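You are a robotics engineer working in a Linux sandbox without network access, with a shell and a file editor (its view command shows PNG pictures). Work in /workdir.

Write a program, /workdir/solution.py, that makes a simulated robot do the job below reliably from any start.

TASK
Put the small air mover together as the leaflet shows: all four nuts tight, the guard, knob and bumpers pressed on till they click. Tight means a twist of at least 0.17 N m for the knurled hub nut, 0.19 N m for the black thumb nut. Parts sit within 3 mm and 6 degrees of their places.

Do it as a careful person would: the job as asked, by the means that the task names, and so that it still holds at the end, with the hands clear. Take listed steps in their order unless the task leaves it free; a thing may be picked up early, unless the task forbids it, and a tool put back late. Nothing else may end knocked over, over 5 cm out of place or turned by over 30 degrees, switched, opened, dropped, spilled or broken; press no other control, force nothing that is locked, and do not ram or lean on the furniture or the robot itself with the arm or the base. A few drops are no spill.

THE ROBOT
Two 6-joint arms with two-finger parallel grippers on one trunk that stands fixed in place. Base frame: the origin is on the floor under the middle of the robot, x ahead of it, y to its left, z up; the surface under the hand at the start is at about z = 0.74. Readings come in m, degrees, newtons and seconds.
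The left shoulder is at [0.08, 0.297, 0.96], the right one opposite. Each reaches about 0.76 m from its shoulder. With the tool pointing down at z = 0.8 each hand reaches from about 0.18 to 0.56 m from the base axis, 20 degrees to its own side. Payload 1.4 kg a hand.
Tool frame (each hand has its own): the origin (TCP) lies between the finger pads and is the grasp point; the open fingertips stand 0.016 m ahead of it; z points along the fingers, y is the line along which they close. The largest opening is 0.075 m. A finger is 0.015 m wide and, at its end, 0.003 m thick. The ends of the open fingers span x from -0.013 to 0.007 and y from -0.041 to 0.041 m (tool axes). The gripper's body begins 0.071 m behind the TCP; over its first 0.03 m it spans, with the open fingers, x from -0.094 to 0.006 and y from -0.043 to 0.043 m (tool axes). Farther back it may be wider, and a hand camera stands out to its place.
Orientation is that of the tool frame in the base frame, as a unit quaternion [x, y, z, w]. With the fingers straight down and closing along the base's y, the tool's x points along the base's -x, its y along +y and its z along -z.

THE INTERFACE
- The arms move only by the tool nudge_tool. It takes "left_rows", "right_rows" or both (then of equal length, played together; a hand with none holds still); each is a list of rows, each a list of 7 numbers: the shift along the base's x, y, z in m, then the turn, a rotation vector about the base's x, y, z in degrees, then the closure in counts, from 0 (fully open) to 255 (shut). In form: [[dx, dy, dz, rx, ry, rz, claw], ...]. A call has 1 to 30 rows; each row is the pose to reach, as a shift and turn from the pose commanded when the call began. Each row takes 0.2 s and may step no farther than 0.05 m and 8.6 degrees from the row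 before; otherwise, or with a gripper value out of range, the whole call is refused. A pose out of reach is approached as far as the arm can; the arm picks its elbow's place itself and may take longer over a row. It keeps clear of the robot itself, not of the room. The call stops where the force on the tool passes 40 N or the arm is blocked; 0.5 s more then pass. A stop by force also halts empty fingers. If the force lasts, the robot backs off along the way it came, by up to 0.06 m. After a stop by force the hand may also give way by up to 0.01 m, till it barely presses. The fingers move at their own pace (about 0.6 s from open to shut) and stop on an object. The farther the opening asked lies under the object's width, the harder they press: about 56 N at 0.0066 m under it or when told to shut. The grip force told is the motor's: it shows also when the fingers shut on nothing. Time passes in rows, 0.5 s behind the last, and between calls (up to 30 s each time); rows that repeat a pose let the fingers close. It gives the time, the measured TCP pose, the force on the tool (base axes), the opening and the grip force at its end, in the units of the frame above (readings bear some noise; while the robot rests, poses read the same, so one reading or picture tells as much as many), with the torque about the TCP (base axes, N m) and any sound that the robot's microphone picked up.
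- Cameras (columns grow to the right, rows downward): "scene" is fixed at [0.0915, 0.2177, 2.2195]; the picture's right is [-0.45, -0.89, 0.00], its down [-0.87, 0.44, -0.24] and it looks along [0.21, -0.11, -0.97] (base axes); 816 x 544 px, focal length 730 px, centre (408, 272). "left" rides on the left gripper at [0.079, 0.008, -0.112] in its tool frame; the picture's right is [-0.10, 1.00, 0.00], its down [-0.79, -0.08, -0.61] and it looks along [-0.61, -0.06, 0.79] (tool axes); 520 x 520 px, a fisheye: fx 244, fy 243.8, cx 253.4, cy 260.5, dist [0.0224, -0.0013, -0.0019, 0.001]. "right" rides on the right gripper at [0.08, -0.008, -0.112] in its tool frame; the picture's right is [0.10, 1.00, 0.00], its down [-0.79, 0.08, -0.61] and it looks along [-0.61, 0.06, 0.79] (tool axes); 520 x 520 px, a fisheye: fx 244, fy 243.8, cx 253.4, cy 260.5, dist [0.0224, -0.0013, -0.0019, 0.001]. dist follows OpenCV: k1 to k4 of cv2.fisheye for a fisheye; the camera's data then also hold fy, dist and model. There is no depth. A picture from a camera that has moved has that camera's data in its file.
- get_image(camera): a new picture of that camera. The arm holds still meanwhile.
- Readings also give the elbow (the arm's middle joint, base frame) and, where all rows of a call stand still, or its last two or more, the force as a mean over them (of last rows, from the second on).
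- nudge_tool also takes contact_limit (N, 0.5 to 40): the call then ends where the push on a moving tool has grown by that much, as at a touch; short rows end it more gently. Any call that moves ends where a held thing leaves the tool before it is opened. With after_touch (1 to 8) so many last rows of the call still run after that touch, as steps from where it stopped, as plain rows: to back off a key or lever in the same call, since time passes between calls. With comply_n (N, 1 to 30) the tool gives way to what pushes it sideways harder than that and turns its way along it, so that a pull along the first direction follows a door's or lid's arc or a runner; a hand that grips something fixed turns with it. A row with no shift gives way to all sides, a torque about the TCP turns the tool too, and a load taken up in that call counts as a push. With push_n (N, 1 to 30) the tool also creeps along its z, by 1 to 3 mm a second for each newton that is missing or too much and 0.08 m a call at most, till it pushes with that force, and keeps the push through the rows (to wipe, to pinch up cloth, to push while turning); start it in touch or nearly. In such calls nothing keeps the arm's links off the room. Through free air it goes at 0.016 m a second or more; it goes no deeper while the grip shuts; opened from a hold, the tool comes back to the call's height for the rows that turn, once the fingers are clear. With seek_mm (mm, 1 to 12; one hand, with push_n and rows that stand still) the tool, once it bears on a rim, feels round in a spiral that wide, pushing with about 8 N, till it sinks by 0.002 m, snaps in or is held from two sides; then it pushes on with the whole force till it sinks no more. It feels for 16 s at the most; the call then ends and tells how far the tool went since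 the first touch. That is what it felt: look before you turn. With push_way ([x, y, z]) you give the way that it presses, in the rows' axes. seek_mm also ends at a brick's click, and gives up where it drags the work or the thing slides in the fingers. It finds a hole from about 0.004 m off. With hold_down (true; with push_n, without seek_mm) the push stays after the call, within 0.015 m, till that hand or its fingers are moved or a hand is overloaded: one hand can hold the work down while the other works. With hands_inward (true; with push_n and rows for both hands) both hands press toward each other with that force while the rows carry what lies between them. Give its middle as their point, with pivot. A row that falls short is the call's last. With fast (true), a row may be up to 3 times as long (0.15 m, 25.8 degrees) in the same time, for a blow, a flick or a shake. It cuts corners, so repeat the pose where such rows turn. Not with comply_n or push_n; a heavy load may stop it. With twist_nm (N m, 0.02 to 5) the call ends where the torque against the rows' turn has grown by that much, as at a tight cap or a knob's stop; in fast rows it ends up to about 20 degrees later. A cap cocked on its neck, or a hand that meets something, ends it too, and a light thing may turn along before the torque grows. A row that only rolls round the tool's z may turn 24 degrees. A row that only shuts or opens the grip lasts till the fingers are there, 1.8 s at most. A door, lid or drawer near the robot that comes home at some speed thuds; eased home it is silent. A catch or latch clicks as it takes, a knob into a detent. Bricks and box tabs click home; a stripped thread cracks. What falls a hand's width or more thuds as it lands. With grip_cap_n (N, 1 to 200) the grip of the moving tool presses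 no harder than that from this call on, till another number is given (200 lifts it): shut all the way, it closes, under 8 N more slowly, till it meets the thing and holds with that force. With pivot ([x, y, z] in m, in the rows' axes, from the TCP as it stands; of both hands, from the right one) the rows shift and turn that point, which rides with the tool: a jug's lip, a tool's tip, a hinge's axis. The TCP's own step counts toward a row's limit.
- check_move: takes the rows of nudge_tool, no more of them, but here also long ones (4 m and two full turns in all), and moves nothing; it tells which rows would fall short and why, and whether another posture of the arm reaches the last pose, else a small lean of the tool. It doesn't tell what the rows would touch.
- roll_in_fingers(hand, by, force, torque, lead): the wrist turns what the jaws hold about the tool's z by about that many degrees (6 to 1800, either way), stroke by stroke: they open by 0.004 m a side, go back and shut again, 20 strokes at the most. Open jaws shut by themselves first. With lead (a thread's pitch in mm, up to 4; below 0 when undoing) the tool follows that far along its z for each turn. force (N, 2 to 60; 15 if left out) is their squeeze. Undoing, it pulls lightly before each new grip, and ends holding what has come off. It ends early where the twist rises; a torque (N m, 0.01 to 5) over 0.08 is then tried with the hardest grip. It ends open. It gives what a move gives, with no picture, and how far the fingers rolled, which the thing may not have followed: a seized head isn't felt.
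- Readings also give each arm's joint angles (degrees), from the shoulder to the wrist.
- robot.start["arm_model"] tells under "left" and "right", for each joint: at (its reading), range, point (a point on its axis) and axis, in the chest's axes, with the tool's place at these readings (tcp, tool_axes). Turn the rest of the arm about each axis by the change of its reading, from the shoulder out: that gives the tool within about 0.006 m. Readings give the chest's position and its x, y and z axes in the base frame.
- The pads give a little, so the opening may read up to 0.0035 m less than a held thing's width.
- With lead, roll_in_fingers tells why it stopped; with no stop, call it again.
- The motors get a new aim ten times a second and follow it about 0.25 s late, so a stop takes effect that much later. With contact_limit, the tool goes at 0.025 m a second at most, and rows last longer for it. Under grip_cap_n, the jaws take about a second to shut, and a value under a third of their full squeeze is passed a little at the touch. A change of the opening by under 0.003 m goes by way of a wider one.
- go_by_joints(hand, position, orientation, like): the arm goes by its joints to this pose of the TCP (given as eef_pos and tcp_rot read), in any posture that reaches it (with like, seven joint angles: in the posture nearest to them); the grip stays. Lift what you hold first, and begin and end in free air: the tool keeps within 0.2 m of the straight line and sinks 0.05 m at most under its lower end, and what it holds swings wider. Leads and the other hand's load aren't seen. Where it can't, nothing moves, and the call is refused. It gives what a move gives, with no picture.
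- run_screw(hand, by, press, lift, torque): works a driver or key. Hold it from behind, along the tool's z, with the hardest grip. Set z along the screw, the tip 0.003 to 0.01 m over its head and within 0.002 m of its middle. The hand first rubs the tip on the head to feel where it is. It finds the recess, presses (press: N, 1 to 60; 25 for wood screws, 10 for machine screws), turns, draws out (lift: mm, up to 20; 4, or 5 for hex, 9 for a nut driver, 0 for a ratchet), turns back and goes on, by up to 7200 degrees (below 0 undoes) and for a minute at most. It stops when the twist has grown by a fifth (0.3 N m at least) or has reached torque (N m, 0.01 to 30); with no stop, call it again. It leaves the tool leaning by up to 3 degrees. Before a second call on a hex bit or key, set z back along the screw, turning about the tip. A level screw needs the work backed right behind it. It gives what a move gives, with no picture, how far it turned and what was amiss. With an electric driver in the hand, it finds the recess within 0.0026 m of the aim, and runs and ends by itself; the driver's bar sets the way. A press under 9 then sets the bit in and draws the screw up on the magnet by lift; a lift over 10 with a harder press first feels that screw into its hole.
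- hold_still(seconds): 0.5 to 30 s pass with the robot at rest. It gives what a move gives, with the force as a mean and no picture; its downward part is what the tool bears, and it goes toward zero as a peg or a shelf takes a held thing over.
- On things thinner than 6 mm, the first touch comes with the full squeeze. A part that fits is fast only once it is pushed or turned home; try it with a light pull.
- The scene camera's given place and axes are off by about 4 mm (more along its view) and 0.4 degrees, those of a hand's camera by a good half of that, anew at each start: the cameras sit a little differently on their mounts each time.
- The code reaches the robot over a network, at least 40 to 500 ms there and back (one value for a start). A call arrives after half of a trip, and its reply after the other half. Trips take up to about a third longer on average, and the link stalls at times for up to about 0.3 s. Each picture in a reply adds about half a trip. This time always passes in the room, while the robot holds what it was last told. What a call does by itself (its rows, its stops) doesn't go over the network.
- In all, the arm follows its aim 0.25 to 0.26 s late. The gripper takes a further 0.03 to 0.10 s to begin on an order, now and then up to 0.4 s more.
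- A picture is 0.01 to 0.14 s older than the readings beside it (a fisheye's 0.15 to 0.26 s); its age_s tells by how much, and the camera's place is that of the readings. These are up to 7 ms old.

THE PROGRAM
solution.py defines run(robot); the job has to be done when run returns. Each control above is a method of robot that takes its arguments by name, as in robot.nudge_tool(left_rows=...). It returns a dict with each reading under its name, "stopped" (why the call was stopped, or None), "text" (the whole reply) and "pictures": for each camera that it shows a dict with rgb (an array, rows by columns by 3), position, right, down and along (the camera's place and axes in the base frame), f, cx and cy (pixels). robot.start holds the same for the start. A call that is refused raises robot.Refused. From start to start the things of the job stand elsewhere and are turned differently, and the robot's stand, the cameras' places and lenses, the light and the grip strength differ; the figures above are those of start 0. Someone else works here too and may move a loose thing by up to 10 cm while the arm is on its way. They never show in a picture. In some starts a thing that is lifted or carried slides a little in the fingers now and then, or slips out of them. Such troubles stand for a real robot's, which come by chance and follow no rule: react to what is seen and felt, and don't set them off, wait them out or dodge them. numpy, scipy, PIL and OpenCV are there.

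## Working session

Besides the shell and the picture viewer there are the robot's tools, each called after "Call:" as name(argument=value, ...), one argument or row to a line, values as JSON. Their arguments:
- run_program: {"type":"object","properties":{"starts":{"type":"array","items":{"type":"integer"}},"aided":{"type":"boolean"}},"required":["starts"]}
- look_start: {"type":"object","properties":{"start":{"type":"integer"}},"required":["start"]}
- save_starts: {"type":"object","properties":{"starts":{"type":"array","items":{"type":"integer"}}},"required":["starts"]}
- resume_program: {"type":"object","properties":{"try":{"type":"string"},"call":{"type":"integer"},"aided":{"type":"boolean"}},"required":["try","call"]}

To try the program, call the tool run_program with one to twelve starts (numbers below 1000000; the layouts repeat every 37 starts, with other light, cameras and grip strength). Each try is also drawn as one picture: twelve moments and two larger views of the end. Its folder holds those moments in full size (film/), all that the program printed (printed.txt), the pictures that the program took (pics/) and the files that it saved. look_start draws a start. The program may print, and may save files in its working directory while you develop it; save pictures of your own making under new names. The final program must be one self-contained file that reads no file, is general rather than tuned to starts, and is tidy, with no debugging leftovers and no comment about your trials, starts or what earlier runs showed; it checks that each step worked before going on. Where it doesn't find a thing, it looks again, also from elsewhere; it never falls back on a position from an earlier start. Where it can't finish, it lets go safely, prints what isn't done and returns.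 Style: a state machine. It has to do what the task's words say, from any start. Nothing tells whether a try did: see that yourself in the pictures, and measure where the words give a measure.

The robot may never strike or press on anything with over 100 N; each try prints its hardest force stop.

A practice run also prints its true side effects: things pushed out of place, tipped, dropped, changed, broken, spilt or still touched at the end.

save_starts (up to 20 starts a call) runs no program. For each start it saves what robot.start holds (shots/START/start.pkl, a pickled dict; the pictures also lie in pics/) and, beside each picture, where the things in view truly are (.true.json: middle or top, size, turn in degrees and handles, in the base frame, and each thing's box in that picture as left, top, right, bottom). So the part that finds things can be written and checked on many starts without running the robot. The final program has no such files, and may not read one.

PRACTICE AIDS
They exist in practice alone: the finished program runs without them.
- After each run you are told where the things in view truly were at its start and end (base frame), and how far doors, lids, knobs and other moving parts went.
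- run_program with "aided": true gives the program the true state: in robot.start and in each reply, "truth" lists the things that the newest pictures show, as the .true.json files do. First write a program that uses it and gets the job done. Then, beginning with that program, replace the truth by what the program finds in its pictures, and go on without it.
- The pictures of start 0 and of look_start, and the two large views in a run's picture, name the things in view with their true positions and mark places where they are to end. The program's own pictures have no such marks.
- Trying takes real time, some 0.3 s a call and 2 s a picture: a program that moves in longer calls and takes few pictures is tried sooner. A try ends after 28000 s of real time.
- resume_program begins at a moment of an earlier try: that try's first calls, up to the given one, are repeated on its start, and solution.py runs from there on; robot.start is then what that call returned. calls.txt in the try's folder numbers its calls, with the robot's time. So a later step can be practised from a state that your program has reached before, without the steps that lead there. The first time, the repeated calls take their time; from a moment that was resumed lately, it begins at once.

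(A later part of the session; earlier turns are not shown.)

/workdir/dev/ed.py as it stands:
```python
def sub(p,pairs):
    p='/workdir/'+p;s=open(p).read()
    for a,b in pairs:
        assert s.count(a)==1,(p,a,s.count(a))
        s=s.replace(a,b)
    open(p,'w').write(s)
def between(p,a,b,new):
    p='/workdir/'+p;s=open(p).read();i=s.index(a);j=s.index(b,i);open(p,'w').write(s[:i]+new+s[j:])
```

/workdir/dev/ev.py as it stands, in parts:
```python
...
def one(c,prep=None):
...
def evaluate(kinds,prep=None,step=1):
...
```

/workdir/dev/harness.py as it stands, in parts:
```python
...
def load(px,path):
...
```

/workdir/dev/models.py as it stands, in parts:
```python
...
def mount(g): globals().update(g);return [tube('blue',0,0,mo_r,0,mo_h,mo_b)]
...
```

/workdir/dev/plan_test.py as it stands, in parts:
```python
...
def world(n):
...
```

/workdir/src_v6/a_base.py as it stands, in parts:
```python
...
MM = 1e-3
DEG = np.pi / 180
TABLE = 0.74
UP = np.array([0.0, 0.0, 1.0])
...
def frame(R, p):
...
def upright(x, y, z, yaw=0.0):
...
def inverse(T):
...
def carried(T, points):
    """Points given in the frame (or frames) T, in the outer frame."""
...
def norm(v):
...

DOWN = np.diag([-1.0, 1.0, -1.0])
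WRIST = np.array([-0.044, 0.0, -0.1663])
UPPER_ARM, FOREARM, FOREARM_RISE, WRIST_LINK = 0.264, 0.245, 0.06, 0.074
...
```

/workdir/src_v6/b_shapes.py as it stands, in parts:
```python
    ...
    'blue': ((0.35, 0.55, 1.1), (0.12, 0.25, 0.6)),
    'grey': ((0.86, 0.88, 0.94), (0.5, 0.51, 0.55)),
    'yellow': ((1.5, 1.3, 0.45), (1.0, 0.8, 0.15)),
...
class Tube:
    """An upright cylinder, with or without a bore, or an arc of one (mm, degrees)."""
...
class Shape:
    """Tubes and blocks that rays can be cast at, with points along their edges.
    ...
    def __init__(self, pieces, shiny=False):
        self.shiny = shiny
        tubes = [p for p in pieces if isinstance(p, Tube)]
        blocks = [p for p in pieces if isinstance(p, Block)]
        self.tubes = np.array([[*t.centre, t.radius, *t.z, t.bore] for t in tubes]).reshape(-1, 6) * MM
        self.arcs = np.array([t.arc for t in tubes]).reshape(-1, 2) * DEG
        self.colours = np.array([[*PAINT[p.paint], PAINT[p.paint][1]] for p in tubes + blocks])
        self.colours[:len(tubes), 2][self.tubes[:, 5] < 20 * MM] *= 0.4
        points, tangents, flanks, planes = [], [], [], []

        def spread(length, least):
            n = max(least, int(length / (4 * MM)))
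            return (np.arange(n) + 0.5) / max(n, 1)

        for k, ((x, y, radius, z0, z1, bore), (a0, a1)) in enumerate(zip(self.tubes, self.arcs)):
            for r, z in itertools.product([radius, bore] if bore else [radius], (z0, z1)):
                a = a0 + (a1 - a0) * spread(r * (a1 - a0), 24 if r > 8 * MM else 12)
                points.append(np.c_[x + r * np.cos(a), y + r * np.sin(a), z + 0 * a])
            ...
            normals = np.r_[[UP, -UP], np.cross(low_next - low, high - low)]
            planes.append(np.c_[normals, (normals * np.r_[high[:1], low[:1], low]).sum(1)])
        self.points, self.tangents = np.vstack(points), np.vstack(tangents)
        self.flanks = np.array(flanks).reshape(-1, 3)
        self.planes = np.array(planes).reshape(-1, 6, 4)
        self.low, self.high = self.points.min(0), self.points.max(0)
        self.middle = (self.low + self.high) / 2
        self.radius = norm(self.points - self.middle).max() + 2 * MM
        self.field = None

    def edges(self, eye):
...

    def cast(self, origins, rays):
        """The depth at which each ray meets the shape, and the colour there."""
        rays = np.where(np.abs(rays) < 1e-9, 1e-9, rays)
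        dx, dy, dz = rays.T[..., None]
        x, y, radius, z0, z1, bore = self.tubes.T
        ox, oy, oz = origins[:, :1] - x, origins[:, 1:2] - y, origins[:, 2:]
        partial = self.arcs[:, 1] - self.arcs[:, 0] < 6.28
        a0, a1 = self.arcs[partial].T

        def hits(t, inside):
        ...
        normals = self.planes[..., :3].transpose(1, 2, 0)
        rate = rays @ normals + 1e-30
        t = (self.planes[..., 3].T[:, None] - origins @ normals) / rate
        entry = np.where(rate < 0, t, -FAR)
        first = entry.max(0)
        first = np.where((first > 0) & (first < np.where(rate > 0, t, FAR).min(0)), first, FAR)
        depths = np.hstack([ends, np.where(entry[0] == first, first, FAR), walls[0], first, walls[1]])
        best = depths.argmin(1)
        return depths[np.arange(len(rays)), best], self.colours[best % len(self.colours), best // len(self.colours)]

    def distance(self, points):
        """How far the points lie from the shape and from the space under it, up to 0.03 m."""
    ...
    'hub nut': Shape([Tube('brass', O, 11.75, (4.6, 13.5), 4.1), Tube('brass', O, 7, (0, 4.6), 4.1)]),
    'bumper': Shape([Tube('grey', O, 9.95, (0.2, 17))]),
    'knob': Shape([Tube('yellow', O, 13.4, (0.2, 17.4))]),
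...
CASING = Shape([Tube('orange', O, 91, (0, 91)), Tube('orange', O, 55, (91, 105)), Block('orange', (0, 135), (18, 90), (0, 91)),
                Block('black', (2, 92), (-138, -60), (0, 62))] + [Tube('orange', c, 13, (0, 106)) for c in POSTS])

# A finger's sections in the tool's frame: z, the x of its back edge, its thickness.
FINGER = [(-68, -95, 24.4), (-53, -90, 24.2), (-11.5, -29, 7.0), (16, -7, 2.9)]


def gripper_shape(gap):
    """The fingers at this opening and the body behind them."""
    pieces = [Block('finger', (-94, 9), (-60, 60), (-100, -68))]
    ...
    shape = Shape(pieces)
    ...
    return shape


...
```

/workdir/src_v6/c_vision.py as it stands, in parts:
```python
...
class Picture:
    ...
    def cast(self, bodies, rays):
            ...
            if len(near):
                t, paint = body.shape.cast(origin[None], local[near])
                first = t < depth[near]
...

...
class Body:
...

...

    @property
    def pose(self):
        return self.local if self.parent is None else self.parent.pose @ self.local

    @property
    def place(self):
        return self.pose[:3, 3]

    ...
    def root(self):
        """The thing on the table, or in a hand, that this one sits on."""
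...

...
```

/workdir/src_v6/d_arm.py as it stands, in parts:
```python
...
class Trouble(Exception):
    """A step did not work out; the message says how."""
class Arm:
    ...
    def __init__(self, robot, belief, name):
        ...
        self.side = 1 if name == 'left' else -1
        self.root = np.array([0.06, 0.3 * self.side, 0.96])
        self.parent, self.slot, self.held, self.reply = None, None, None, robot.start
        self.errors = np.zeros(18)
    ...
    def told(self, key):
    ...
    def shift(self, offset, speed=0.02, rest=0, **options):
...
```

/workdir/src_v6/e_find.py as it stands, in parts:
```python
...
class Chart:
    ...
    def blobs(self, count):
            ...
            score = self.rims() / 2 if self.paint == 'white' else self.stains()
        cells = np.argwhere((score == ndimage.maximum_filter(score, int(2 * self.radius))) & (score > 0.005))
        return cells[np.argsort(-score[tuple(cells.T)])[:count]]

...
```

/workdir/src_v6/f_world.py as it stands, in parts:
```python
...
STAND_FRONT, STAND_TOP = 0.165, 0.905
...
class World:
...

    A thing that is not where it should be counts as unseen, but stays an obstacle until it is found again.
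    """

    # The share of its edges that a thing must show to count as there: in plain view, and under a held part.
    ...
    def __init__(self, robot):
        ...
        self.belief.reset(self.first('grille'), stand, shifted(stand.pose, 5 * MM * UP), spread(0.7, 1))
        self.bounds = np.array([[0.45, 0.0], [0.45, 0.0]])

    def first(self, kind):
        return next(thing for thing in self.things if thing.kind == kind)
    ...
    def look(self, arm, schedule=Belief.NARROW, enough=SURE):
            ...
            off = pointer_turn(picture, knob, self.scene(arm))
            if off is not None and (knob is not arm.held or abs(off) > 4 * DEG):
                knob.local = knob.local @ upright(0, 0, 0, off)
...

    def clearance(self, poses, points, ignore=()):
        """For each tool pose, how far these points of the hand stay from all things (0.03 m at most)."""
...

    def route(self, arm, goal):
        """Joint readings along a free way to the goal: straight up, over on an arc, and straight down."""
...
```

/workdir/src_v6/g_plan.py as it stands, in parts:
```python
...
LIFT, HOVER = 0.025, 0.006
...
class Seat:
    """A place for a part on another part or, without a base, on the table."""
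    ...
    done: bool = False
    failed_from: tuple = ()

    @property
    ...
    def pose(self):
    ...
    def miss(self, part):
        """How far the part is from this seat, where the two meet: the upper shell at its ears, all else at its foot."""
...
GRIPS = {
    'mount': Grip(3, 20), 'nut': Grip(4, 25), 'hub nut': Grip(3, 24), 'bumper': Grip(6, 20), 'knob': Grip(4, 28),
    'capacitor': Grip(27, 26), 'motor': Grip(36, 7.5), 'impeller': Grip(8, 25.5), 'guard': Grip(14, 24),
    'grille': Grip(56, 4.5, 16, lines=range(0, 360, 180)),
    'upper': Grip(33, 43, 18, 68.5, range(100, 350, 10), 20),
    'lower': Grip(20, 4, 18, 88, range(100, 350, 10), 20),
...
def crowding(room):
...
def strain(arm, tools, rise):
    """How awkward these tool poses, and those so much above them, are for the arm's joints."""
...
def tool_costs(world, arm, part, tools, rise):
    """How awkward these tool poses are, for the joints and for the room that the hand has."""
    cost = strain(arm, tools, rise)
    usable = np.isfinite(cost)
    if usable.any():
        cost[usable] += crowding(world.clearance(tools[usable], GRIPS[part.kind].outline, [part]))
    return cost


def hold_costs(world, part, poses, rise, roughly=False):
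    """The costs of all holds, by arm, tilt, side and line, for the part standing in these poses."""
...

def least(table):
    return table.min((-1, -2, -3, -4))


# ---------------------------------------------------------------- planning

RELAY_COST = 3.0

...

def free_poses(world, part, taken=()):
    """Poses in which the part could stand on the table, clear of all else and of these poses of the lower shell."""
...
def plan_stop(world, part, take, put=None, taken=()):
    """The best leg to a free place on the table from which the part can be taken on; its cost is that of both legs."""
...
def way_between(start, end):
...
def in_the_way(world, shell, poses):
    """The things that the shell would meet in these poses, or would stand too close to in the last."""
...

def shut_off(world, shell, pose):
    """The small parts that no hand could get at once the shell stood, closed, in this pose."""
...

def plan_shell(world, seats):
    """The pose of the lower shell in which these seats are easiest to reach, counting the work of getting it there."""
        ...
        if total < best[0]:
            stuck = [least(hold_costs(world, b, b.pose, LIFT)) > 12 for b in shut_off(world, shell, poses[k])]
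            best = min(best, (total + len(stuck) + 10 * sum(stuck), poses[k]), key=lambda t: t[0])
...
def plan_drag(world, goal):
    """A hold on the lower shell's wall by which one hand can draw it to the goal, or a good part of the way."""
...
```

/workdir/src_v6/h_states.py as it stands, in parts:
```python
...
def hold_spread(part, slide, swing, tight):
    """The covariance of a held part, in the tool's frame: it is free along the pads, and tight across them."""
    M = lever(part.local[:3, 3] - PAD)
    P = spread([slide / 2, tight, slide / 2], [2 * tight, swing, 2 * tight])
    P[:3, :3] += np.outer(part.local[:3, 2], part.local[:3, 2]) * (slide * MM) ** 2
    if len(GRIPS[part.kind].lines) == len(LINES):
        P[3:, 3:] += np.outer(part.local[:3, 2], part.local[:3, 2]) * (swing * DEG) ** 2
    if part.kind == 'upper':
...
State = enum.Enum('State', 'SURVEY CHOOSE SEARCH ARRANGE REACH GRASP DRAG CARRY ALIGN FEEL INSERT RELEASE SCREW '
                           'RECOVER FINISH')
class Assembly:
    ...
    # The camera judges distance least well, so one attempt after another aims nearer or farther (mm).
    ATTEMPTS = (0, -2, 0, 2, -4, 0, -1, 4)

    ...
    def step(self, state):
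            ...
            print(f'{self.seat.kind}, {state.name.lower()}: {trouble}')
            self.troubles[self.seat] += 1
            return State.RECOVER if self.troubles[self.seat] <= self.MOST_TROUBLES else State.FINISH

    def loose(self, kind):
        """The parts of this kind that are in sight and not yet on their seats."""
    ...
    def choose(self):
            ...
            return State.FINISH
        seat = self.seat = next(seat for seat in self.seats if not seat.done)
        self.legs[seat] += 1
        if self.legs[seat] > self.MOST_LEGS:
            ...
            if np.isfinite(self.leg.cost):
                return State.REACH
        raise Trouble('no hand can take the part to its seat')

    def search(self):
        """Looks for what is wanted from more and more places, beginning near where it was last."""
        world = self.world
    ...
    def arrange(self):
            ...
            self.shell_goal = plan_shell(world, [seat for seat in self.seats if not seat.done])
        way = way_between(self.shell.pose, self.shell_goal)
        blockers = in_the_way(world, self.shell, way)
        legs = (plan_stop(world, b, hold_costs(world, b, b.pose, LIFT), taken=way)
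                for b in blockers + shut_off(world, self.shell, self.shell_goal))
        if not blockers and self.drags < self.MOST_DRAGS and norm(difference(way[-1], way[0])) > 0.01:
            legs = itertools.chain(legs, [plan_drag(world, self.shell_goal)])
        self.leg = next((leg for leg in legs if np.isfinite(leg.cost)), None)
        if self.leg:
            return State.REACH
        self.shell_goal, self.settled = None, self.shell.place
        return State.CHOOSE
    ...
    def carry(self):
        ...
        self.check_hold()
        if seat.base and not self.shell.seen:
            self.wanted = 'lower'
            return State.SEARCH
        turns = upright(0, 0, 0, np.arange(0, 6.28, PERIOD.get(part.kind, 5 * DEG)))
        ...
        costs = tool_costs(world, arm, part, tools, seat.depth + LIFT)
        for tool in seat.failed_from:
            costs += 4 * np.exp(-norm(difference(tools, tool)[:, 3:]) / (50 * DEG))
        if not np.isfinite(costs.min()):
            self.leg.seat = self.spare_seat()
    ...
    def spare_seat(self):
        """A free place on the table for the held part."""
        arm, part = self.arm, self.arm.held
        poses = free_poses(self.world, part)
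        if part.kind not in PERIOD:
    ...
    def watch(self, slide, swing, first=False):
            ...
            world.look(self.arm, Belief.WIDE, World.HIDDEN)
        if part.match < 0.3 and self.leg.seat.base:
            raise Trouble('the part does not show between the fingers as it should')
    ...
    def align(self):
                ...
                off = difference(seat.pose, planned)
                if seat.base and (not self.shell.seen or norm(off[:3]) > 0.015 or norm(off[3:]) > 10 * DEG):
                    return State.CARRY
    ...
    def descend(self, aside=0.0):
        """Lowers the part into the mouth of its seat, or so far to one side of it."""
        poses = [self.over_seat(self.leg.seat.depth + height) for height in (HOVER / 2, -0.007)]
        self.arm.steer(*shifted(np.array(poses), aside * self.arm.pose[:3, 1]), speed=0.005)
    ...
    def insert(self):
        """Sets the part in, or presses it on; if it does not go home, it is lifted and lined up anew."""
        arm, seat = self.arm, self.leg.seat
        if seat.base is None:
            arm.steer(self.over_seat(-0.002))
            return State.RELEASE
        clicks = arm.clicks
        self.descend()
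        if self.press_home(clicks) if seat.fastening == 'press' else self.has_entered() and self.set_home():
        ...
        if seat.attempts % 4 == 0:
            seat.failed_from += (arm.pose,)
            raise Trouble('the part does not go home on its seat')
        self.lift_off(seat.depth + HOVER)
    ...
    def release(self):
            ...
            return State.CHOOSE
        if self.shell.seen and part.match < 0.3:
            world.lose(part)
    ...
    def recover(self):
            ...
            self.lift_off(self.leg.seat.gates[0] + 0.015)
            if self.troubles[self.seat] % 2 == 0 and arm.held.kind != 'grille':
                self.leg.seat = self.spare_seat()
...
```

```bash
cd /workdir/dev; export OMP_NUM_THREADS=1 OPENBLAS_NUM_THREADS=1; (python f4.py bumper > ../tmp/f4_before.txt 2>&1); cat ../tmp/f4_before.txt | cut -c1-250 | head -3
cat > /tmp/e1.py <<'E'
from ed import *
sub('src/a_base.py',[("DOWN = np.diag([-1.0, 1.0, -1.0])\n","ROOTS = {'left': np.array([0.06, 0.3, 0.96]), 'right': np.array([0.06, -0.3, 0.96])}\nDOWN = np.diag([-1.0, 1.0, -1.0])\n")])
sub('src/d_arm.py',[("        self.root = np.array([0.06, 0.3 * self.side, 0.96])\n","        self.root = ROOTS[name]\n")])
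sub('src/b_shapes.py',[
("    'grey': ((0.86, 0.88, 0.94), (0.5, 0.51, 0.55)),","    'grey': ((0.6, 0.61, 0.65), (0.5, 0.51, 0.55)),"),
("    'bumper': Shape([Tube('grey', O, 9.95, (0.2, 17))]),","    'bumper': Shape([Tube('grey', O, 9.95, (0.2, 15)), Tube('grey', O, 8.9, (15, 17))]),"),
("        self.field = None\n","        self.tips = self.tubes[self.tubes[:, 2] < 8 * MM][:, [0, 1, 4]]\n        self.field = None\n"),
("def gripper_shape(gap):","""# The hand's body, its camera and the camera's bracket as boxes: their low and high corners in the tool's frame.
HAND_BOXES = np.array([[(-94, -60, -190), (9, 60, -70)], [(70, -21, -132), (98, 21, -104)],
                       [(9, -10, -130), (74, 10, -110)]]) * MM


def gripper_shape(gap):"""),
("the x of its back edge, its thickness.\nFINGER = [(-68, -95, 24.4), (-53, -90, 24.2), (-11.5, -29, 7.0), (16, -7, 2.9)]\n\n\n# The hand","the x of its back edge, its thickness.\nFINGER = [(-68, -95, 24.4), (-53, -90, 24.2), (-11.5, -29, 7.0), (16, -7, 2.9)]\n# The hand"),
])
sub('src/e_find.py',[
("        cells = np.argwhere((score == ndimage.maximum_filter(score, int(2 * self.radius))) & (score > 0.005))\n",
"""        in_reach = np.min([norm((self.points - root)[..., :2]) for root in ROOTS.values()], 0) < 0.735
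        cells = np.argwhere((score == ndimage.maximum_filter(score, int(2 * self.radius))) & (score > 0.005) & in_reach)
""")])
sub('src/f_world.py',[
("abs(off) > 4 * DEG","abs(off) > 8 * DEG"),
("        self.bounds = np.array([[0.45, 0.0], [0.45, 0.0]])\n","        self.bounds = np.array([[0.45, 0.0], [0.45, 0.0]])\n        self.failures = []\n"),
("    A thing that is not where it should be counts as unseen, but stays an obstacle until it is found again.\n",
 "    A thing that is not where it should be counts as unseen, but stays an obstacle until it is found again.\n    The tool poses in which the present step has failed are kept, so that it is tried another way.\n"),
])
between('src/f_world.py',"    def clearance(self","    def route(self",'''    def obstacles(self, ignore=None):
        return [b for b in self.things if b is not ignore and not isinstance(b.parent, Arm)]

    def clearance(self, poses, points, ignore=None):
        """For each tool pose, how far the hand, with these points on it, stays from all things (0.03 m at most)."""
        placed, things = carried(poses, points), self.obstacles(ignore)
        x, _, z = np.moveaxis(placed, -1, 0)
        stand = np.maximum(x - STAND_FRONT, z - STAND_TOP)
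        leaflet = max(self.bounds[1, 0], 0.6) + 0.025 + 0.7 * (z - TABLE) - x
        room = np.minimum.reduce([b.distance(placed) for b in things] + [z - TABLE + 8 * MM, stand, leaflet]).min(-1)
        tips = carried(inverse(poses), np.vstack([carried(b.pose, b.shape.tips) for b in things]))[..., None, :]
        beyond = np.maximum(np.maximum(HAND_BOXES[:, 0] - tips, tips - HAND_BOXES[:, 1]), 0)
        return np.minimum(room, norm(beyond).min((-1, -2)) - 3 * MM)

    def blinded(self, arm, poses, ignore):
        """For each tool pose, whether something stands between the camera and the fingertips."""
        sight = carried(poses, np.outer(np.linspace(0.2, 0.8, 12), arm.mount[:3, 3]))
        return np.min([b.distance(sight) for b in self.obstacles(ignore)], (0, -1)) < 0

''')
sub('src/g_plan.py',[
("    failed_from: tuple = ()\n",""),
('''    """How awkward these tool poses are, for the joints and for the room that the hand has."""
    cost = strain(arm, tools, rise)
    usable = np.isfinite(cost)
    if usable.any():
        cost[usable] += crowding(world.clearance(tools[usable], GRIPS[part.kind].outline, [part]))
    return cost
''','''    """How awkward these tool poses are: for the joints, the hand's room and the camera, or as they have failed."""
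    cost = strain(arm, tools, rise)
    usable = np.isfinite(cost)
    if usable.any():
        tools = tools[usable]
        cost[usable] += crowding(world.clearance(tools, GRIPS[part.kind].outline, part)) + 3 * world.blinded(arm, tools, part)
        for off in (difference(tools, failed) for failed in world.failures):
            cost[usable] += 4 * np.exp(-norm(off[:, 3:]) / (50 * DEG)) * (norm(off[:, :2]) < 0.03)
    return cost
'''),
("                     and","                     and") if 0 else ("def free_poses(world","def free_poses(world"),
("least(hold_costs(world, b, b.pose, LIFT)) > 12 for b","pick_cost(world, b) > 12 for b"),
("def least(table):\n    return table.min((-1, -2, -3, -4))\n","def least(table):\n    return table.min((-1, -2, -3, -4))\n\n\ndef pick_cost(world, part):\n    return least(hold_costs(world, part, part.pose, LIFT))\n"),
])
between('src/g_plan.py',"def shut_off(","def plan_shell(",'''@contextlib.contextmanager
def imagined(body, pose, shape):
    before = body.local, body.shape
    body.local, body.shape = pose, shape
    yield
    body.local, body.shape = before


def shut_off(world, shell, pose):
    """The small parts that no hand could get at once the shell stood, closed, in this pose."""
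    small = [b for b in world.things if b.parent is None and b.seen and b.shape.radius < 0.032 and b.kind in GRIPS]
    with imagined(shell, pose, CASING):
        return [b for b in small if 0 < b.place[0] - shell.place[0] and norm(b.place - shell.place) < 0.32
                and pick_cost(world, b) > 8]


''')
sub('src/h_states.py',[
('''it is free along the pads, and tight across them."""
''','''it is free along the pads, and tight across them.

    The smaller the part, the less it swings, as the pads cover more of it.
    """
    swing *= min(1, part.shape.radius / 0.045) ** 1.5
'''),
("ATTEMPTS = (0, -2, 0, 2, -4, 0, -1, 4)","ATTEMPTS = (0.4, 1.8, -1.2, 0.4, 3, -2.5, 1, -0.5)"),
("            self.troubles[self.seat] += 1\n","            self.troubles[self.seat] += 1\n            self.world.failures.append(self.arm.pose)\n"),
("        seat = self.seat = next(seat for seat in self.seats if not seat.done)\n","        if self.seat.done:\n            self.world.failures.clear()\n        seat = self.seat = next(seat for seat in self.seats if not seat.done)\n"),
("                return State.REACH\n        raise Trouble('no hand can take the part to its seat')\n","                return State.REACH\n        for part in self.loose(seat.kind):\n            part.root.seen = False\n        raise Trouble('no hand can take the part to its seat')\n"),
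("""        for tool in seat.failed_from:
            costs += 4 * np.exp(-norm(difference(tools, tool)[:, 3:]) / (50 * DEG))
""",""),
("            seat.failed_from += (arm.pose,)\n",""),
("        if seat.base and not self.shell.seen:\n            self.wanted = 'lower'\n","        if seat.base and not seat.base.root.seen:\n            self.wanted = seat.base.root.kind\n"),
("if seat.base and (not self.shell.seen or norm","if seat.base and (not seat.base.root.seen or norm"),
("        if self.shell.seen and part.match < 0.3:","        if seat.base.root.seen and part.match < 0.3:"),
("        if part.match < 0.3 and self.leg.seat.base:","        if part.shown and part.match < 0.3 and self.leg.seat.base:"),
("            if self.troubles[self.seat] % 2 == 0 and arm.held.kind != 'grille':","            if self.troubles[self.seat] % 2 == 0:"),
('''        """A free place on the table for the held part."""
        arm, part = self.arm, self.arm.held
''','''        """A free place on the table for the held part; the grille goes back into its stand."""
        arm, part = self.arm, self.arm.held
        if part.kind == 'grille' and self.leg.seat.base is self.shell:
            return Seat('grille', self.world.first('stand'), upright(0, 0, 5 * MM), 16 * MM)
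'''),
("(HOVER / 2, -0.007)]","(HOVER / 2, -0.007 if self.leg.seat.fastening == 'screw' else -0.0085)]"),
('''        arm, seat = self.arm, self.leg.seat
        if seat.fastening != 'screw':
            return seat.miss(arm.held)[2] < seat.depth - 0.0035
        self.blocked_at = max(self.blocked_at, arm.read[2, 3])
        return arm.read[2, 3] < self.blocked_at - 0.002
''','''        """Whether the part has gone into the mouth of its seat: a nut deeper than beside it, all else freely."""
        arm, seat = self.arm, self.leg.seat

        def free(depth):
            return seat.miss(arm.held)[2] < seat.depth - depth and arm.told('wrist_force')[2] < 6.5

        if seat.fastening == 'screw':
            self.blocked_at = max(self.blocked_at, arm.read[2, 3])
            return arm.read[2, 3] < self.blocked_at - 0.002
        if seat.depth < 0.02 or not free(0.003):
            return free(0.003)
        arm.shift(-0.006 * UP, 0.005, 1)
        return free(0.007)
'''),
])
between('src/h_states.py',"        way = way_between(self.shell.pose, self.shell_goal)\n","        if self.leg:\n",'''        way = way_between(self.shell.pose, self.shell_goal)
        blockers, trapped = in_the_way(world, self.shell, way), shut_off(world, self.shell, way[-1])
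        with imagined(self.shell, way[-1], self.shell.shape):
            costs_later = {b: pick_cost(world, b) for b in trapped}
        first = blockers + [b for b in trapped if pick_cost(world, b) <= costs_later[b]]
        drag = not blockers and self.drags < self.MOST_DRAGS and norm(difference(way[-1], way[0])) > 0.01
        legs = (plan_drag(world, way[-1]) if b is self.shell else plan_stop(world, b, hold_costs(world, b, b.pose, LIFT), taken=way)
                for b in first + [self.shell] * drag + [b for b in trapped if b not in first])
        self.leg = next((leg for leg in legs if np.isfinite(leg.cost)), None)
''')
E
python /tmp/e1.py 2>&1 | tail -3 || true; PYTHONPATH=. python /tmp/e1.py 2>&1 | tail -3; python build.py; python -c "import core"; diff -rq ../src ../src_v6
```

```text
false 118
0:.. 1:YY 2:YYYY.Y 3:.YYYYY.. 6:.YY.Y.Y 8:YY.Y 10:..YYYY 12:YY 13:.YY.YYY.. 15:YYY..Y 18:.Y 19:YY cpu 0.24244201296428552
yaw err [0, 0, 0, 0, 0, 0, 0, 0, 0, 0, 0, 0, 0, 0, 0, 0, 0, 0, 0, 0, 0, 0, 0, 0, 0, 0, 0, 0, 0, 0, 0, 0, 0, 0, 0, 0, 0]
  File "/tmp/e1.py", line 1, in <module>
    from ed import *
ModuleNotFoundError: No module named 'ed'
Files ../src/a_base.py and ../src_v6/a_base.py differ
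Files ../src/b_shapes.py and ../src_v6/b_shapes.py differ
Files ../src/d_arm.py and ../src_v6/d_arm.py differ
Files ../src/e_find.py and ../src_v6/e_find.py differ
Files ../src/f_world.py and ../src_v6/f_world.py differ
Files ../src/g_plan.py and ../src_v6/g_plan.py differ
Files ../src/h_states.py and ../src_v6/h_states.py differ
```

```bash
cd /workdir/dev; export OMP_NUM_THREADS=1 OPENBLAS_NUM_THREADS=1; python f4.py bumper v 2>&1 | cut -c1-200 | head -24; cat plan_test.py | head -40
```

```text
false 87
0:.. 1:.Y 2:.Y.Y.Y 3:.Y..Y... 6:.YY...Y 8:YY.Y 10:..YY.. 12:YY 13:.Y..Y.Y.. 15:YYY... 18:.Y 19:YY cpu 0.28561299789285727
yaw err [0, 0, 0, 0, 0, 0, 0, 0, 0, 0, 0, 0, 0, 0, 0, 0, 0, 0, 0, 0, 0, 0, 0, 0, 0]
0 #9 d0.29 [(5, 16)] c0[0.02 0.37] m0.76/23>16 c1[0.01 0.38] mv3
0 #11 d0.30 [(0, 15)] c0[0.02 0.34] m0.80/25>16 c1[0.02 0.33] mv3
1 #12 d0.37 [(2, 4)] c0[0.04 0.29] m0.64/35>16 c1[0.03 0.31] mv7
2 #9 d0.33 [(0, 14)] c0[0.02 0.36] m0.70/32>16 c1[0.02 0.32] mv6
2 #27 d0.39 [(1, 11)] c0[0.03 0.35] m0.64/34>16 c1[0.06 0.13] mv4
2 #31 d0.26 [(1, 16)] c0[0.02 0.39] m0.70/23>16 c1[0.01 0.4 ] mv4
3 #3 d0.30 [(2, 13)] c0[0.02 0.37] m0.52/24>16 c1[0.06 0.14] mv19
3 #14 d0.37 [(1, 5)] c0[0.03 0.29] m0.64/35>16 c1[0.03 0.3 ] mv4
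3 #16 d0.29 [(1, 7)] c0[0.03 0.35] m0.67/34>16 c1[0.01 0.39] mv4
3 #27 d0.31 [(0, 12)] c0[0.02 0.37] m0.64/30>16 c1[0.07 0.23] mv19
3 #35 d0.26 [(2, 16)] c0[0.01 0.45] m0.55/17>16 c1[0.01 0.46] mv5
3 #37 d0.29 [(2, 10)] c0[0.03 0.36] m0.40/32>16 c1[0.06 0.21] mv16
6 #9 d0.29 [(5, 16)] c0[0.02 0.38] m0.76/26>16 c1[0.01 0.38] mv5
6 #27 d0.32 [(7, 9)] c0[0.03 0.3 ] m0.80/19>16 c1[0.03 0.3 ] mv3
6 #29 d0.31 [(0, 13)] c0[0.02 0.33] m0.83/31>16 c1[0.02 0.32] mv3
6 #33 d0.26 [] c0[0.02 0.39] m0.76/24>16 c1[0.01 0.4 ] mv4
8 #16 d0.26 [] c0[0.01 0.4 ] m0.58/28>16 c1[0.01 0.4 ] mv5
10 #6 d0.27 [(3, 13)] c0[0.02 0.4 ] m0.66/24>16 c1[0.01 0.4 ] mv3
10 #8 d0.38 [(5, 10)] c0[0.02 0.31] m0.79/35>16 c1[0.03 0.27] mv3
10 #30 d0.28 [(0, 10)] c0[0.01 0.35] m0.65/32>16 c1[0.01 0.35] mv1
10 #32 d0.35 [(1, 9)] c0[0.02 0.33] m0.38/32>16 c1[0.05 0.37] mv20
from harness import *
from core import *
from maps import truth,draw,tile
class Fake:
    def __init__(s,n): s.start=pickle.load(open(f'/workdir/shots/{n}/start.pkl','rb'))
def world(n):
    w=World(Fake(n))
    for k,T in truth(n):
        b=[b for b in w.things if b.kind==k and not b.seen][0]
        if k=='grille': b=w.first('stand');T=shifted(T,[0,0,-.005])
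        b.local=T;b.seen=True
    w.widen_bounds();return w
def desc(l):
    if not np.isfinite(l.cost): return f'{l.part.kind[:3]}:FAIL'
    return f"{l.part.kind[:3]}{'>' if l.seat.base is None else ':'}{l.arm.name[0]}{np.degrees(np.arccos(-l.hold[2,2])):.0f}/{l.cost:.1f}"
def test(n):
    t0=time.process_time();w=world(n);out=[];sh=w.first('lower')
    seats=[Seat(k,w.first(b),upright(x*MM,y*MM,z*MM),(e-z)*MM,f) for k,b,sp,z,e,f in LEAFLET for x,y in sp]
    before=[(b.kind,b.pose) for b in w.things if b.root.seen];p0=sh.pose;stops=[]
    A=Assembly.__new__(Assembly);A.world=w;A.shell=sh;A.seats=seats;A.shell_goal=None;A.drags=0
    for it in range(12):
        if A.arrange()!=State.REACH: break
        l=A.leg;out.append(desc(l));l.part.local=l.seat.pose
        if l.part is sh: A.shell_goal=None;A.drags+=1
    t1=time.process_time()-t0
    after=[(b.kind,b.pose) for b in w.things if b.root.seen]
    out.append(f"[{p0[0,3]:.2f},{p0[1,3]:.2f},{yaw_of(p0)/DEG:.0f}->{sh.place[0]:.2f},{sh.place[1]:.2f},{yaw_of(sh.pose)/DEG:.0f}]")
    used=set()
    for s in seats:
        c=[b for b in w.things if b.kind==s.kind and b.root.seen and b not in used]
        if not c: continue
        p=min(c,key=lambda b:norm(b.place-s.pose[:3,3]));used.add(p)
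        for it in range(3):
            l=plan_leg(w,p,s);out.append(desc(l))
            if not np.isfinite(l.cost) or l.seat is s: break
            p.local=l.seat.pose
            if p.kind=='upper': after.append((p.kind,p.pose))
        p.parent,p.local=s.base,s.local
        if s.fastening=='screw':
            p.local=shifted(p.local,-.007*UP)
```

```bash
cd /workdir/dev; export OMP_NUM_THREADS=1 OPENBLAS_NUM_THREADS=1; cat > /tmp/e2.py <<'E'
from ed import *
sub('src/b_shapes.py',[("    'grey': ((0.6, 0.61, 0.65), (0.5, 0.51, 0.55)),","    'grey': ((0.86, 0.88, 0.94), (0.5, 0.51, 0.55)),")])
E
PYTHONPATH=. python /tmp/e2.py; python build.py; python f4.py bumper 2>&1 | cut -c1-200 | head -2
cat > ev2.py <<'E'
from ev import *
import copy
from multiprocessing import Pool
def prep_f(f):
    def prep(A):
        A.world.failures=[]
        if f is None: return
        p=A.arm.held;s=copy.copy(p.shape);s.colours=s.colours.copy();s.colours[:,0]=s.colours[:,1]*(1-f)+s.colours[:,0]*f;p.shape=s
    return prep
def job(a):
    kind,f=a;o=io.StringIO()
    with contextlib.redirect_stdout(o): evaluate([kind],prep_f(f),2 if kind in('mount','nut','bumper') else 1)
    return f'{f} '+o.getvalue().strip()
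if __name__=='__main__':
    for r in Pool(2).imap(job,[(k,f) for k in sys.argv[1].split(',') for f in(None,.25)]): print(r,flush=True)
E
timeout 560 python ev2.py bumper,knob,mount,nut 2>&1 | cut -c1-220
```

```text
false 96
0:.. 1:Y. 2:..YY.Y 3:.YY..... 6:.YY...Y 8:.Y.Y 10:..Y..Y 12:YY 13:.YY.Y.Y.. 15:YY.... 18:.Y 19:YY cpu 0.27975492746428565
None bumper     20 mean [ 0.78 -0.19  0.06] sd [0.92 0.58 0.84] first lean est rms 1.0 max 2.8 true rms 1.3 match 0.49
0.25 bumper     20 mean [ 0.49 -0.23  0.4 ] sd [0.98 0.6  0.81] first lean est rms 0.5 max 1.0 true rms 1.3 match 0.74
None knob       22 mean [ 0.05 -0.11  1.67] sd [0.91 0.46 0.99] first lean est rms 1.2 max 2.3 true rms 0.8 match 0.68
0.25 knob       22 mean [-0.06 -0.09  1.77] sd [0.8  0.47 0.86] first lean est rms 0.6 max 0.9 true rms 0.8 match 0.76
None mount      35 mean [-0.33 -0.22  1.73] sd [0.92 0.6  0.98] first lean est rms 0.6 max 1.5 true rms 0.7 match 0.75
0.25 mount      35 mean [-0.36 -0.23  1.79] sd [0.92 0.6  0.96] first lean est rms 0.5 max 1.0 true rms 0.7 match 0.82
None nut        27 mean [-0.06 -0.37  0.44] sd [1.2  0.65 0.98] first lean est rms 0.6 max 1.4 true rms 1.0 match 0.79
0.25 nut        27 mean [-0.09 -0.38  0.48] sd [1.22 0.65 0.97] first lean est rms 0.5 max 1.0 true rms 1.0 match 0.85
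```

```bash
cd /workdir/dev; export OMP_NUM_THREADS=1 OPENBLAS_NUM_THREADS=1; cat > /tmp/e2.py <<'E'
from ed import *
sub('src/b_shapes.py',[("    'bumper': Shape([Tube('grey', O, 9.95, (0.2, 15)), Tube('grey', O, 8.9, (15, 17))]),","    'bumper': Shape([Tube('grey', O, 9.95, (0.2, 17))]),")])
E
PYTHONPATH=. python /tmp/e2.py; python build.py; timeout 560 python ev2.py "bumper,hub nut,capacitor,grille,impeller" 2>&1 | cut -c1-220
```

```text
None bumper     20 mean [ 0.56 -0.18  0.45] sd [1.27 0.62 1.47] first lean est rms 0.9 max 2.1 true rms 1.3 match 0.66
0.25 bumper     20 mean [-0.09 -0.19  1.34] sd [1.   0.6  0.88] first lean est rms 0.4 max 0.9 true rms 1.3 match 0.76
None hub nut    23 mean [-0.44  0.2   1.83] sd [0.46 0.47 0.82] first lean est rms 0.5 max 0.9 true rms 0.7 match 0.74
0.25 hub nut    23 mean [-0.45  0.2   1.84] sd [0.47 0.47 0.82] first lean est rms 0.5 max 0.9 true rms 0.7 match 0.73
None capacitor  22 mean [-1.08  0.11  1.83] sd [0.66 0.45 0.84] first lean est rms 1.1 max 2.8 true rms 0.9 match 0.74
0.25 capacitor  22 mean [-1.22  0.11  2.02] sd [0.67 0.45 0.93] first lean est rms 1.1 max 2.0 true rms 0.9 match 0.78
None grille     24 mean [0.53 0.13 0.88] sd [1.4  0.63 1.2 ] first lean est rms 0.7 max 1.2 true rms 0.7 match 0.32
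0.25 grille     24 mean [0.63 0.09 0.66] sd [1.35 0.64 1.16] first lean est rms 0.6 max 1.2 true rms 0.7 match 0.37
None impeller   22 mean [-0.4   0.12  1.29] sd [0.5  0.41 0.39] first lean est rms 0.7 max 1.5 true rms 0.9 match 0.78
0.25 impeller   22 mean [-0.67  0.09  1.5 ] sd [0.54 0.41 0.46] first lean est rms 0.9 max 2.0 true rms 0.9 match 0.80
```

```bash
cd /workdir/runs; for d in 018_start*; do echo -n "$d: "; grep -o 'gri\*[0-9.]*/[0-9]*' $d/out.txt | head -22 | sed 's/gri\*//' | tr '\n' ' '; echo; done | cut -c1-260; cd ../dev; cat cu.py | head -30
```

```text
018_start0: 0.71/52 0.70/51 0.63/29 
018_start11: 0.71/90 0.72/85 0.70/85 0.72/55 
018_start13: 
018_start14: 0.76/82 0.76/86 0.70/85 0.76/86 0.74/82 0.74/80 0.75/81 0.33/62 0.60/59 0.65/64 0.66/69 0.65/69 0.62/68 0.47/49 0.59/63 0.60/60 0.57/44 0.67/60 0.55/62 0.56/64 0.61/63 0.55/41 
018_start16: 0.75/79 0.77/76 0.73/75 0.72/74 0.74/75 0.40/63 0.74/57 0.67/76 0.70/74 0.66/76 0.43/51 0.60/69 0.57/73 0.58/52 0.63/78 0.60/77 0.58/53 0.63/77 0.61/77 0.58/76 0.60/76 0.59/73 
018_start17: 0.79/81 0.67/81 0.75/45 
018_start3: 0.75/82 0.73/85 0.73/87 0.66/87 0.68/86 0.62/85 0.72/86 0.72/86 0.63/82 0.66/85 0.74/86 0.75/86 0.69/48 
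018_start4: 0.66/65 0.75/75 0.71/43 
018_start5: 0.64/80 0.66/77 0.72/78 0.72/78 0.62/79 0.65/76 0.63/42 
018_start6: 0.79/82 0.68/81 0.69/30 
018_start7: 0.74/81 0.67/83 0.70/80 0.61/39 
018_start9: 0.71/70 0.68/62 0.69/62 0.71/64 0.70/65 0.73/66 0.73/74 0.73/68 0.74/68 0.74/70 0.49/81 0.50/73 0.60/88 0.53/84 0.57/68 0.62/85 0.60/96 0.59/96 0.50/53 0.68/84 0.46/85 0.46/84 
# close-ups of the held part, with and without the fitted edges
from ev import *
kind=sys.argv[1];idx=[c for c in pickle.load(open('/workdir/tmp/ev/index.pkl','rb')) if c[2]==kind and '018' in c[0]][::int(sys.argv[2])][:6]
tiles=[]
for c in idx:
    d,a,k=c;f=Fake();A,_=load(f,f'{d}/snap/{a:04d}.pkl');arm=A.arm;part=arm.held
    f.e=pickle.load(open(f'/workdir/tmp/ev/{d.split("/")[-1]}_{a}.pkl','rb'))[0]
    A.world.belief.loosen(part,C.hold_spread(part,1.5,.5,.1));p=A.world.look(arm,C.Belief.WIDE)
    c0=p.project(C.carried(part.pose,part.shape.middle[None]))[0].round().astype(int);K=5;r=30
    raw=p.rgb[c0[1]-r:c0[1]+r,c0[0]-r:c0[0]+r];raw=(255*(raw/raw.max())**.7).astype(np.uint8)[:,:,::-1]
    im=cv2.resize(raw,None,fx=K,fy=K,interpolation=cv2.INTER_CUBIC);im2=im.copy()
    pts,px,nr,st=p.edges(part,A.world.scene(arm))
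    for q in p.project(C.carried(part.pose,part.shape.points)): cv2.circle(im2,tuple(np.round((q-c0+r+.5)*K-.5).astype(int)),1,(255,0,0),-1)
    for q in px: cv2.circle(im2,tuple(np.round((q-c0+r+.5)*K-.5).astype(int)),2,(0,255,0),-1)
    tiles.append(np.vstack([im[::-1,::-1],im2[::-1,::-1]]));print(d[-7:],a,round(part.match,2),np.degrees(np.arccos(-arm.pose[2,2])).round())
cv2.imwrite('/workdir/v/a.png',np.hstack(tiles))
```

```bash
cd /workdir/dev; export OMP_NUM_THREADS=1 OPENBLAS_NUM_THREADS=1; python - <<'E' 2>&1 | cut -c1-200 | tail -30
from ev import *
idx=[c for c in pickle.load(open('/workdir/tmp/ev/index.pkl','rb')) if c[2]=='grille']
for c in idx:
    r=one(c,lambda A:setattr(A.world,'failures',[]))
    if r: print(c[0][-11:],c[1],r[1][:,5],r[1][-1,:5])
E
```

```text
/017_start0 289 [0. 0.] [1.27 0.75 0.86 0.37 0.  ]
/017_start1 253 [0. 0.] [0.5  0.62 0.9  0.07 0.  ]
017_start10 388 [0. 0.] [ 2.57 -1.   -0.5   0.34  1.  ]
017_start12 309 [0. 0.] [-1.   -0.15  0.6   0.15  0.  ]
017_start15 316 [0. 0.] [-0.48  0.48  1.18  0.15  0.  ]
017_start18 297 [0. 0.] [1.88 0.59 1.8  0.34 1.  ]
017_start19 383 [0. 0.] [0.72 0.68 2.01 0.09 1.  ]
/017_start2 316 [0. 0.] [ 3.79 -1.28 -1.44  0.22  0.  ]
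/017_start2 464 [0. 0.] [ 3.33 -0.5  -2.4   0.22  1.  ]
/017_start2 491 [0. 0.] [ 2.11 -0.51 -1.45  0.13  1.  ]
/017_start3 380 [0. 0.] [-0.28  0.82  0.93  0.24  0.  ]
/017_start6 447 [0. 0.] [-0.27  0.83  1.36  0.32  1.  ]
/017_start8 516 [0. 0.] [-1.26  0.13  1.2   0.18  0.  ]
/018_start0 359 [0.71 0.7 ] [-0.74 -1.06  0.9   0.39  1.  ]
018_start11 292 [0.71 0.72 0.7 ] [-0.54  0.3   1.84  0.12  0.  ]
018_start14 324 [0.76 0.76 0.7 ] [-0.24  0.85  2.2   0.42  1.  ]
018_start16 370 [0.75 0.77 0.73] [-0.56  0.62  1.24  0.23  1.  ]
018_start17 300 [0.79 0.67] [0.89 0.67 1.25 0.3  0.  ]
/018_start3 360 [0.75 0.73 0.73] [-0.01  0.25  0.97  0.23  1.  ]
/018_start4 347 [0.66 0.75] [-1.62 -0.7   2.53  0.17  0.  ]
/018_start5 275 [0.64 0.66 0.72] [-0.13  0.02  0.75  0.22  0.  ]
/018_start6 355 [0.79 0.68] [0.07 0.37 2.14 0.31 1.  ]
/018_start7 307 [0.74 0.67 0.7 ] [1.6  0.23 0.35 0.32 1.  ]
/018_start9 362 [0.71 0.68 0.69] [1.23 0.08 1.78 0.6  1.  ]
```

```bash
cd /workdir/dev; export OMP_NUM_THREADS=1 OPENBLAS_NUM_THREADS=1; cat > /tmp/e2.py <<'E'
from ed import *
sub('src/b_shapes.py',[
("        self.colours[:len(tubes), 2][self.tubes[:, 5] < 20 * MM] *= 0.4\n","        self.colours[:len(tubes), 2][self.tubes[:, 5] < 20 * MM] *= 0.4\n        self.shaded = np.array([[0.25, 0.75, 0], [0, 1, 0], [0, 0, 1]]) @ self.colours\n"),
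("    def cast(self, origins, rays):\n        \"\"\"The depth at which each ray meets the shape, and the colour there.\"\"\"","    def cast(self, origins, rays, shaded=False):\n        \"\"\"The depth at which each ray meets the shape, and the colour there; in the shade its top is darker.\"\"\""),
("        return depths[np.arange(len(rays)), best], self.colours[best % len(self.colours), best // len(self.colours)]\n",
 "        face, piece = np.divmod(best, len(self.colours))\n        return depths[np.arange(len(rays)), best], (self.shaded if shaded else self.colours)[piece, face]\n"),
])
sub('src/c_vision.py',[
("body.shape.cast(origin[None], local[near])","body.shape.cast(origin[None], local[near], body.held and body.shape.radius < 0.025)"),
("    @property\n    def root(self):","    @property\n    def held(self):\n        return isinstance(self.parent, Arm)\n\n    @property\n    def root(self):"),
])
sub('src/f_world.py',[("not isinstance(b.parent, Arm)]","not b.held]")])
E
PYTHONPATH=. python /tmp/e2.py; python build.py; sed -n 40,70p plan_test.py; timeout 500 python plan_test.py 13 9 14 16 5 6 2>&1 | cut -c1-420
```

```text
            p.local=shifted(p.local,-.007*UP)
            try: a,t,l0,l1=plan_strokes(w,p,p.pose);out.append(f"({a.name[0]}{t/DEG:.0f}:{l0-l1})")
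            except Trouble: out.append('(FAIL)')
    print(n,f'cpu{t1:.0f}/{time.process_time()-t0:.0f}',' '.join(out),flush=True)
    return draw(after,str(n))
if __name__=='__main__':
    from multiprocessing import Pool
    L=[int(a) for a in sys.argv[1:]] or range(20)
    tile(Pool(2).map(test,L,1),4,'../v/a.png')
multiprocessing.pool.RemoteTraceback: 
"""
Traceback (most recent call last):
  File "/workdir/dev/plan_test.py", line 22, in test
    if A.arrange()!=State.REACH: break
       ~~~~~~~~~^^
  File "/workdir/dev/core.py", line 1702, in arrange
    for b in first + [self.shell] * drag + [b for b in trapped if b not in first])
                     ~~~~~~~~~~~~~^~~~~~
TypeError: can't multiply sequence by non-int of type 'numpy.bool'
"""

The above exception was the direct cause of the following exception:

Traceback (most recent call last):
  File "/workdir/dev/plan_test.py", line 48, in <module>
    tile(Pool(2).map(test,L,1),4,'../v/a.png')
         ~~~~~~~~~~~^^^^^^^^^^
TypeError: can't multiply sequence by non-int of type 'numpy.bool'
```

```bash
cd /workdir/dev; export OMP_NUM_THREADS=1 OPENBLAS_NUM_THREADS=1; cat > /tmp/e2.py <<'E'
from ed import *
sub('src/h_states.py',[
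("        drag = not blockers and self.drags < self.MOST_DRAGS and norm(difference(way[-1], way[0])) > 0.01\n",
 "        if not blockers and self.drags < self.MOST_DRAGS and norm(difference(way[-1], way[0])) > 0.01:\n            first.append(self.shell)\n"),
("first + [self.shell] * drag + [b for","first + [b for")])
E
PYTHONPATH=. python /tmp/e2.py; python build.py;  timeout 560 python plan_test.py 13 9 14 16 5 6 1 2 8 10 2>&1 | cut -c1-420
```

```text
9 cpu4/11 low>l20/1.1 [0.50,0.00,-90->0.44,0.00,-60] mou:l20/4.0 mou:l10/3.0 mou:l20/3.7 mot:r10/0.6 imp:r30/4.0 hub:r10/1.6 (l10:180) kno>l52/10.6 kno:r0/2.1 cap:r20/1.7 gri:r30/3.3 upp:l20/2.6 nut:l38/7.2 (r10:200) nut:l10/1.2 (l10:200) nut:l10/1.0 (l0:200) bum:l20/4.5 gua:r20/0.9
13 cpu11/20 mou>l10/4.5 bum>l10/3.9 bum>l20/4.9 low>r20/0.8 [0.51,-0.12,-89->0.45,-0.02,-29] mou:l20/4.4 mou:l10/3.1 mot:r10/0.5 imp:r30/3.8 hub:r10/1.3 (r10:190) kno:l30/6.2 cap:r30/3.5 gri:r38/6.9 upp:l20/1.6 nut>r52/13.5 nut:r20/1.8 (r30:130) nut:l10/0.9 (l0:200) nut:l20/1.6 (r0:190) bum>l0/7.9 bum:l20/3.7 bum:l10/2.6 gua:r10/0.8
14 cpu3/11 nut>l0/4.0 low>r20/0.6 [0.47,-0.09,-90->0.41,-0.01,-75] mou:l10/3.3 mou>r52/10.8 mou:r10/3.1 mou:l0/3.7 mot:r10/0.3 imp:r30/4.0 hub:r10/1.2 (r10:190) kno:l0/3.1 cap:r0/0.7 gri:r30/3.0 upp>l38/6.9 upp:l20/1.4 nut:r10/0.8 (r0:200) nut:l20/2.5 (l10:200) nut:r30/3.9 (r0:190) bum:l20/3.3 gua:r10/0.5
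5 cpu0/6 [0.43,-0.00,-90->0.43,-0.00,-90] mou:l10/3.6 mou:l0/3.0 mou:l20/3.7 mot:r10/0.5 imp:r10/1.2 hub:r10/1.3 (l10:180) kno:l10/2.2 cap:r0/0.8 gri:r10/0.6 upp:l20/0.9 nut>l45/13.2 nut:r10/0.8 (r0:200) nut:l20/2.0 (l20:160) nut:l0/1.5 (r0:200) bum:l30/4.8 gua:r10/0.5
16 cpu4/12 nut>r0/4.2 low>r20/1.0 [0.49,0.01,4->0.39,0.01,-56] mou:r10/3.6 mou:l0/3.0 mou:l20/3.7 mot:r10/0.3 imp:r20/1.7 hub:r10/1.2 (l10:190) kno:l10/3.7 cap>r38/6.6 cap:r10/0.7 gri:r20/1.3 upp>l30/6.1 upp:l20/1.5 nut:r10/1.0 (r10:200) nut:l0/3.6 (l0:200) nut:l10/0.9 (l0:200) bum>l0/7.1 bum:l10/2.8 gua:r10/0.4
6 cpu1/5 low>r30/1.9 [0.57,-0.01,-93->0.47,-0.04,-48] mou:l20/3.9 mou:l10/3.3 mou:l38/9.3 mot:r10/0.6 imp:r30/3.9 hub:r10/1.4 (r10:190) kno:r10/2.6 cap:r10/0.7 gri:r38/7.8 upp:l20/2.0 nut>l45/9.2 nut:r20/1.6 (r20:160) nut:l20/1.6 (l10:200) nut:l20/1.6 (r0:190) bum:l30/6.2 gua:r20/1.2
1 cpu5/9 [0.41,-0.06,-89->0.41,-0.06,-89] mou:r10/3.4 mou:l10/3.0 mou:l0/4.2 mot:r0/0.3 imp:r10/1.0 hub:r10/1.2 (r10:180) kno:l20/3.7 cap:r0/0.7 gri:r10/0.7 upp:l20/0.9 nut:l30/4.3 (r0:200) nut:l30/3.7 (l20:140) nut:l10/0.9 (r10:200) bum:r10/2.6 gua:r10/0.3
2 cpu3/8 hub>r0/4.1 mou>l0/4.3 nut>l0/4.4 low>r30/3.8 [0.60,-0.06,177->0.46,0.04,-78] mou:l10/3.4 mou:l10/3.0 mou:l0/3.6 mot:r20/1.2 imp:r20/1.9 hub:l20/1.8 (l10:190) kno:l0/2.9 cap:r20/1.5 gri:r30/3.8 upp:l20/1.1 nut:r30/5.7 (r10:200) nut:l20/1.5 (l10:190) nut:l0/0.8 (l0:200) bum:l20/4.1 gua:r20/1.3
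8 cpu4/11 kno>r0/4.4 bum>l0/3.8 low>r20/0.8 [0.53,-0.10,-90->0.43,-0.00,-45] mou:l20/3.8 mou:l0/3.0 mou:l20/3.7 mot:r10/0.4 imp:r30/3.7 hub:r10/1.2 (l10:190) kno:r0/2.2 cap>r59/9.3 cap:r10/0.8 gri:r38/6.6 upp:l10/3.5 nut>l52/9.0 nut:r10/1.4 (r10:200) nut:l10/0.9 (l0:200) nut>l38/7.4 nut:l10/1.0 (l0:190) bum:l30/5.1 gua:r10/0.7
10 cpu6/14 hub>r10/4.9 nut>r0/4.7 low>r30/2.3 [0.67,-0.14,178->0.51,-0.12,-167] mou:r20/3.8 mou>l0/8.3 mou:r20/3.9 mou:l30/6.6 mot:r10/0.6 imp:r30/3.7 hub:r10/1.4 (r10:200) kno:l30/5.7 cap:r10/1.3 gri:r45/12.9 upp:l38/7.6 nut:r10/0.9 (r0:190) nut>l0/7.7 nut:r30/3.6 (r30:110) nut:l30/3.7 (r30:110) bum>l10/7.7 bum:r20/3.4 gua:r20/1.0
```

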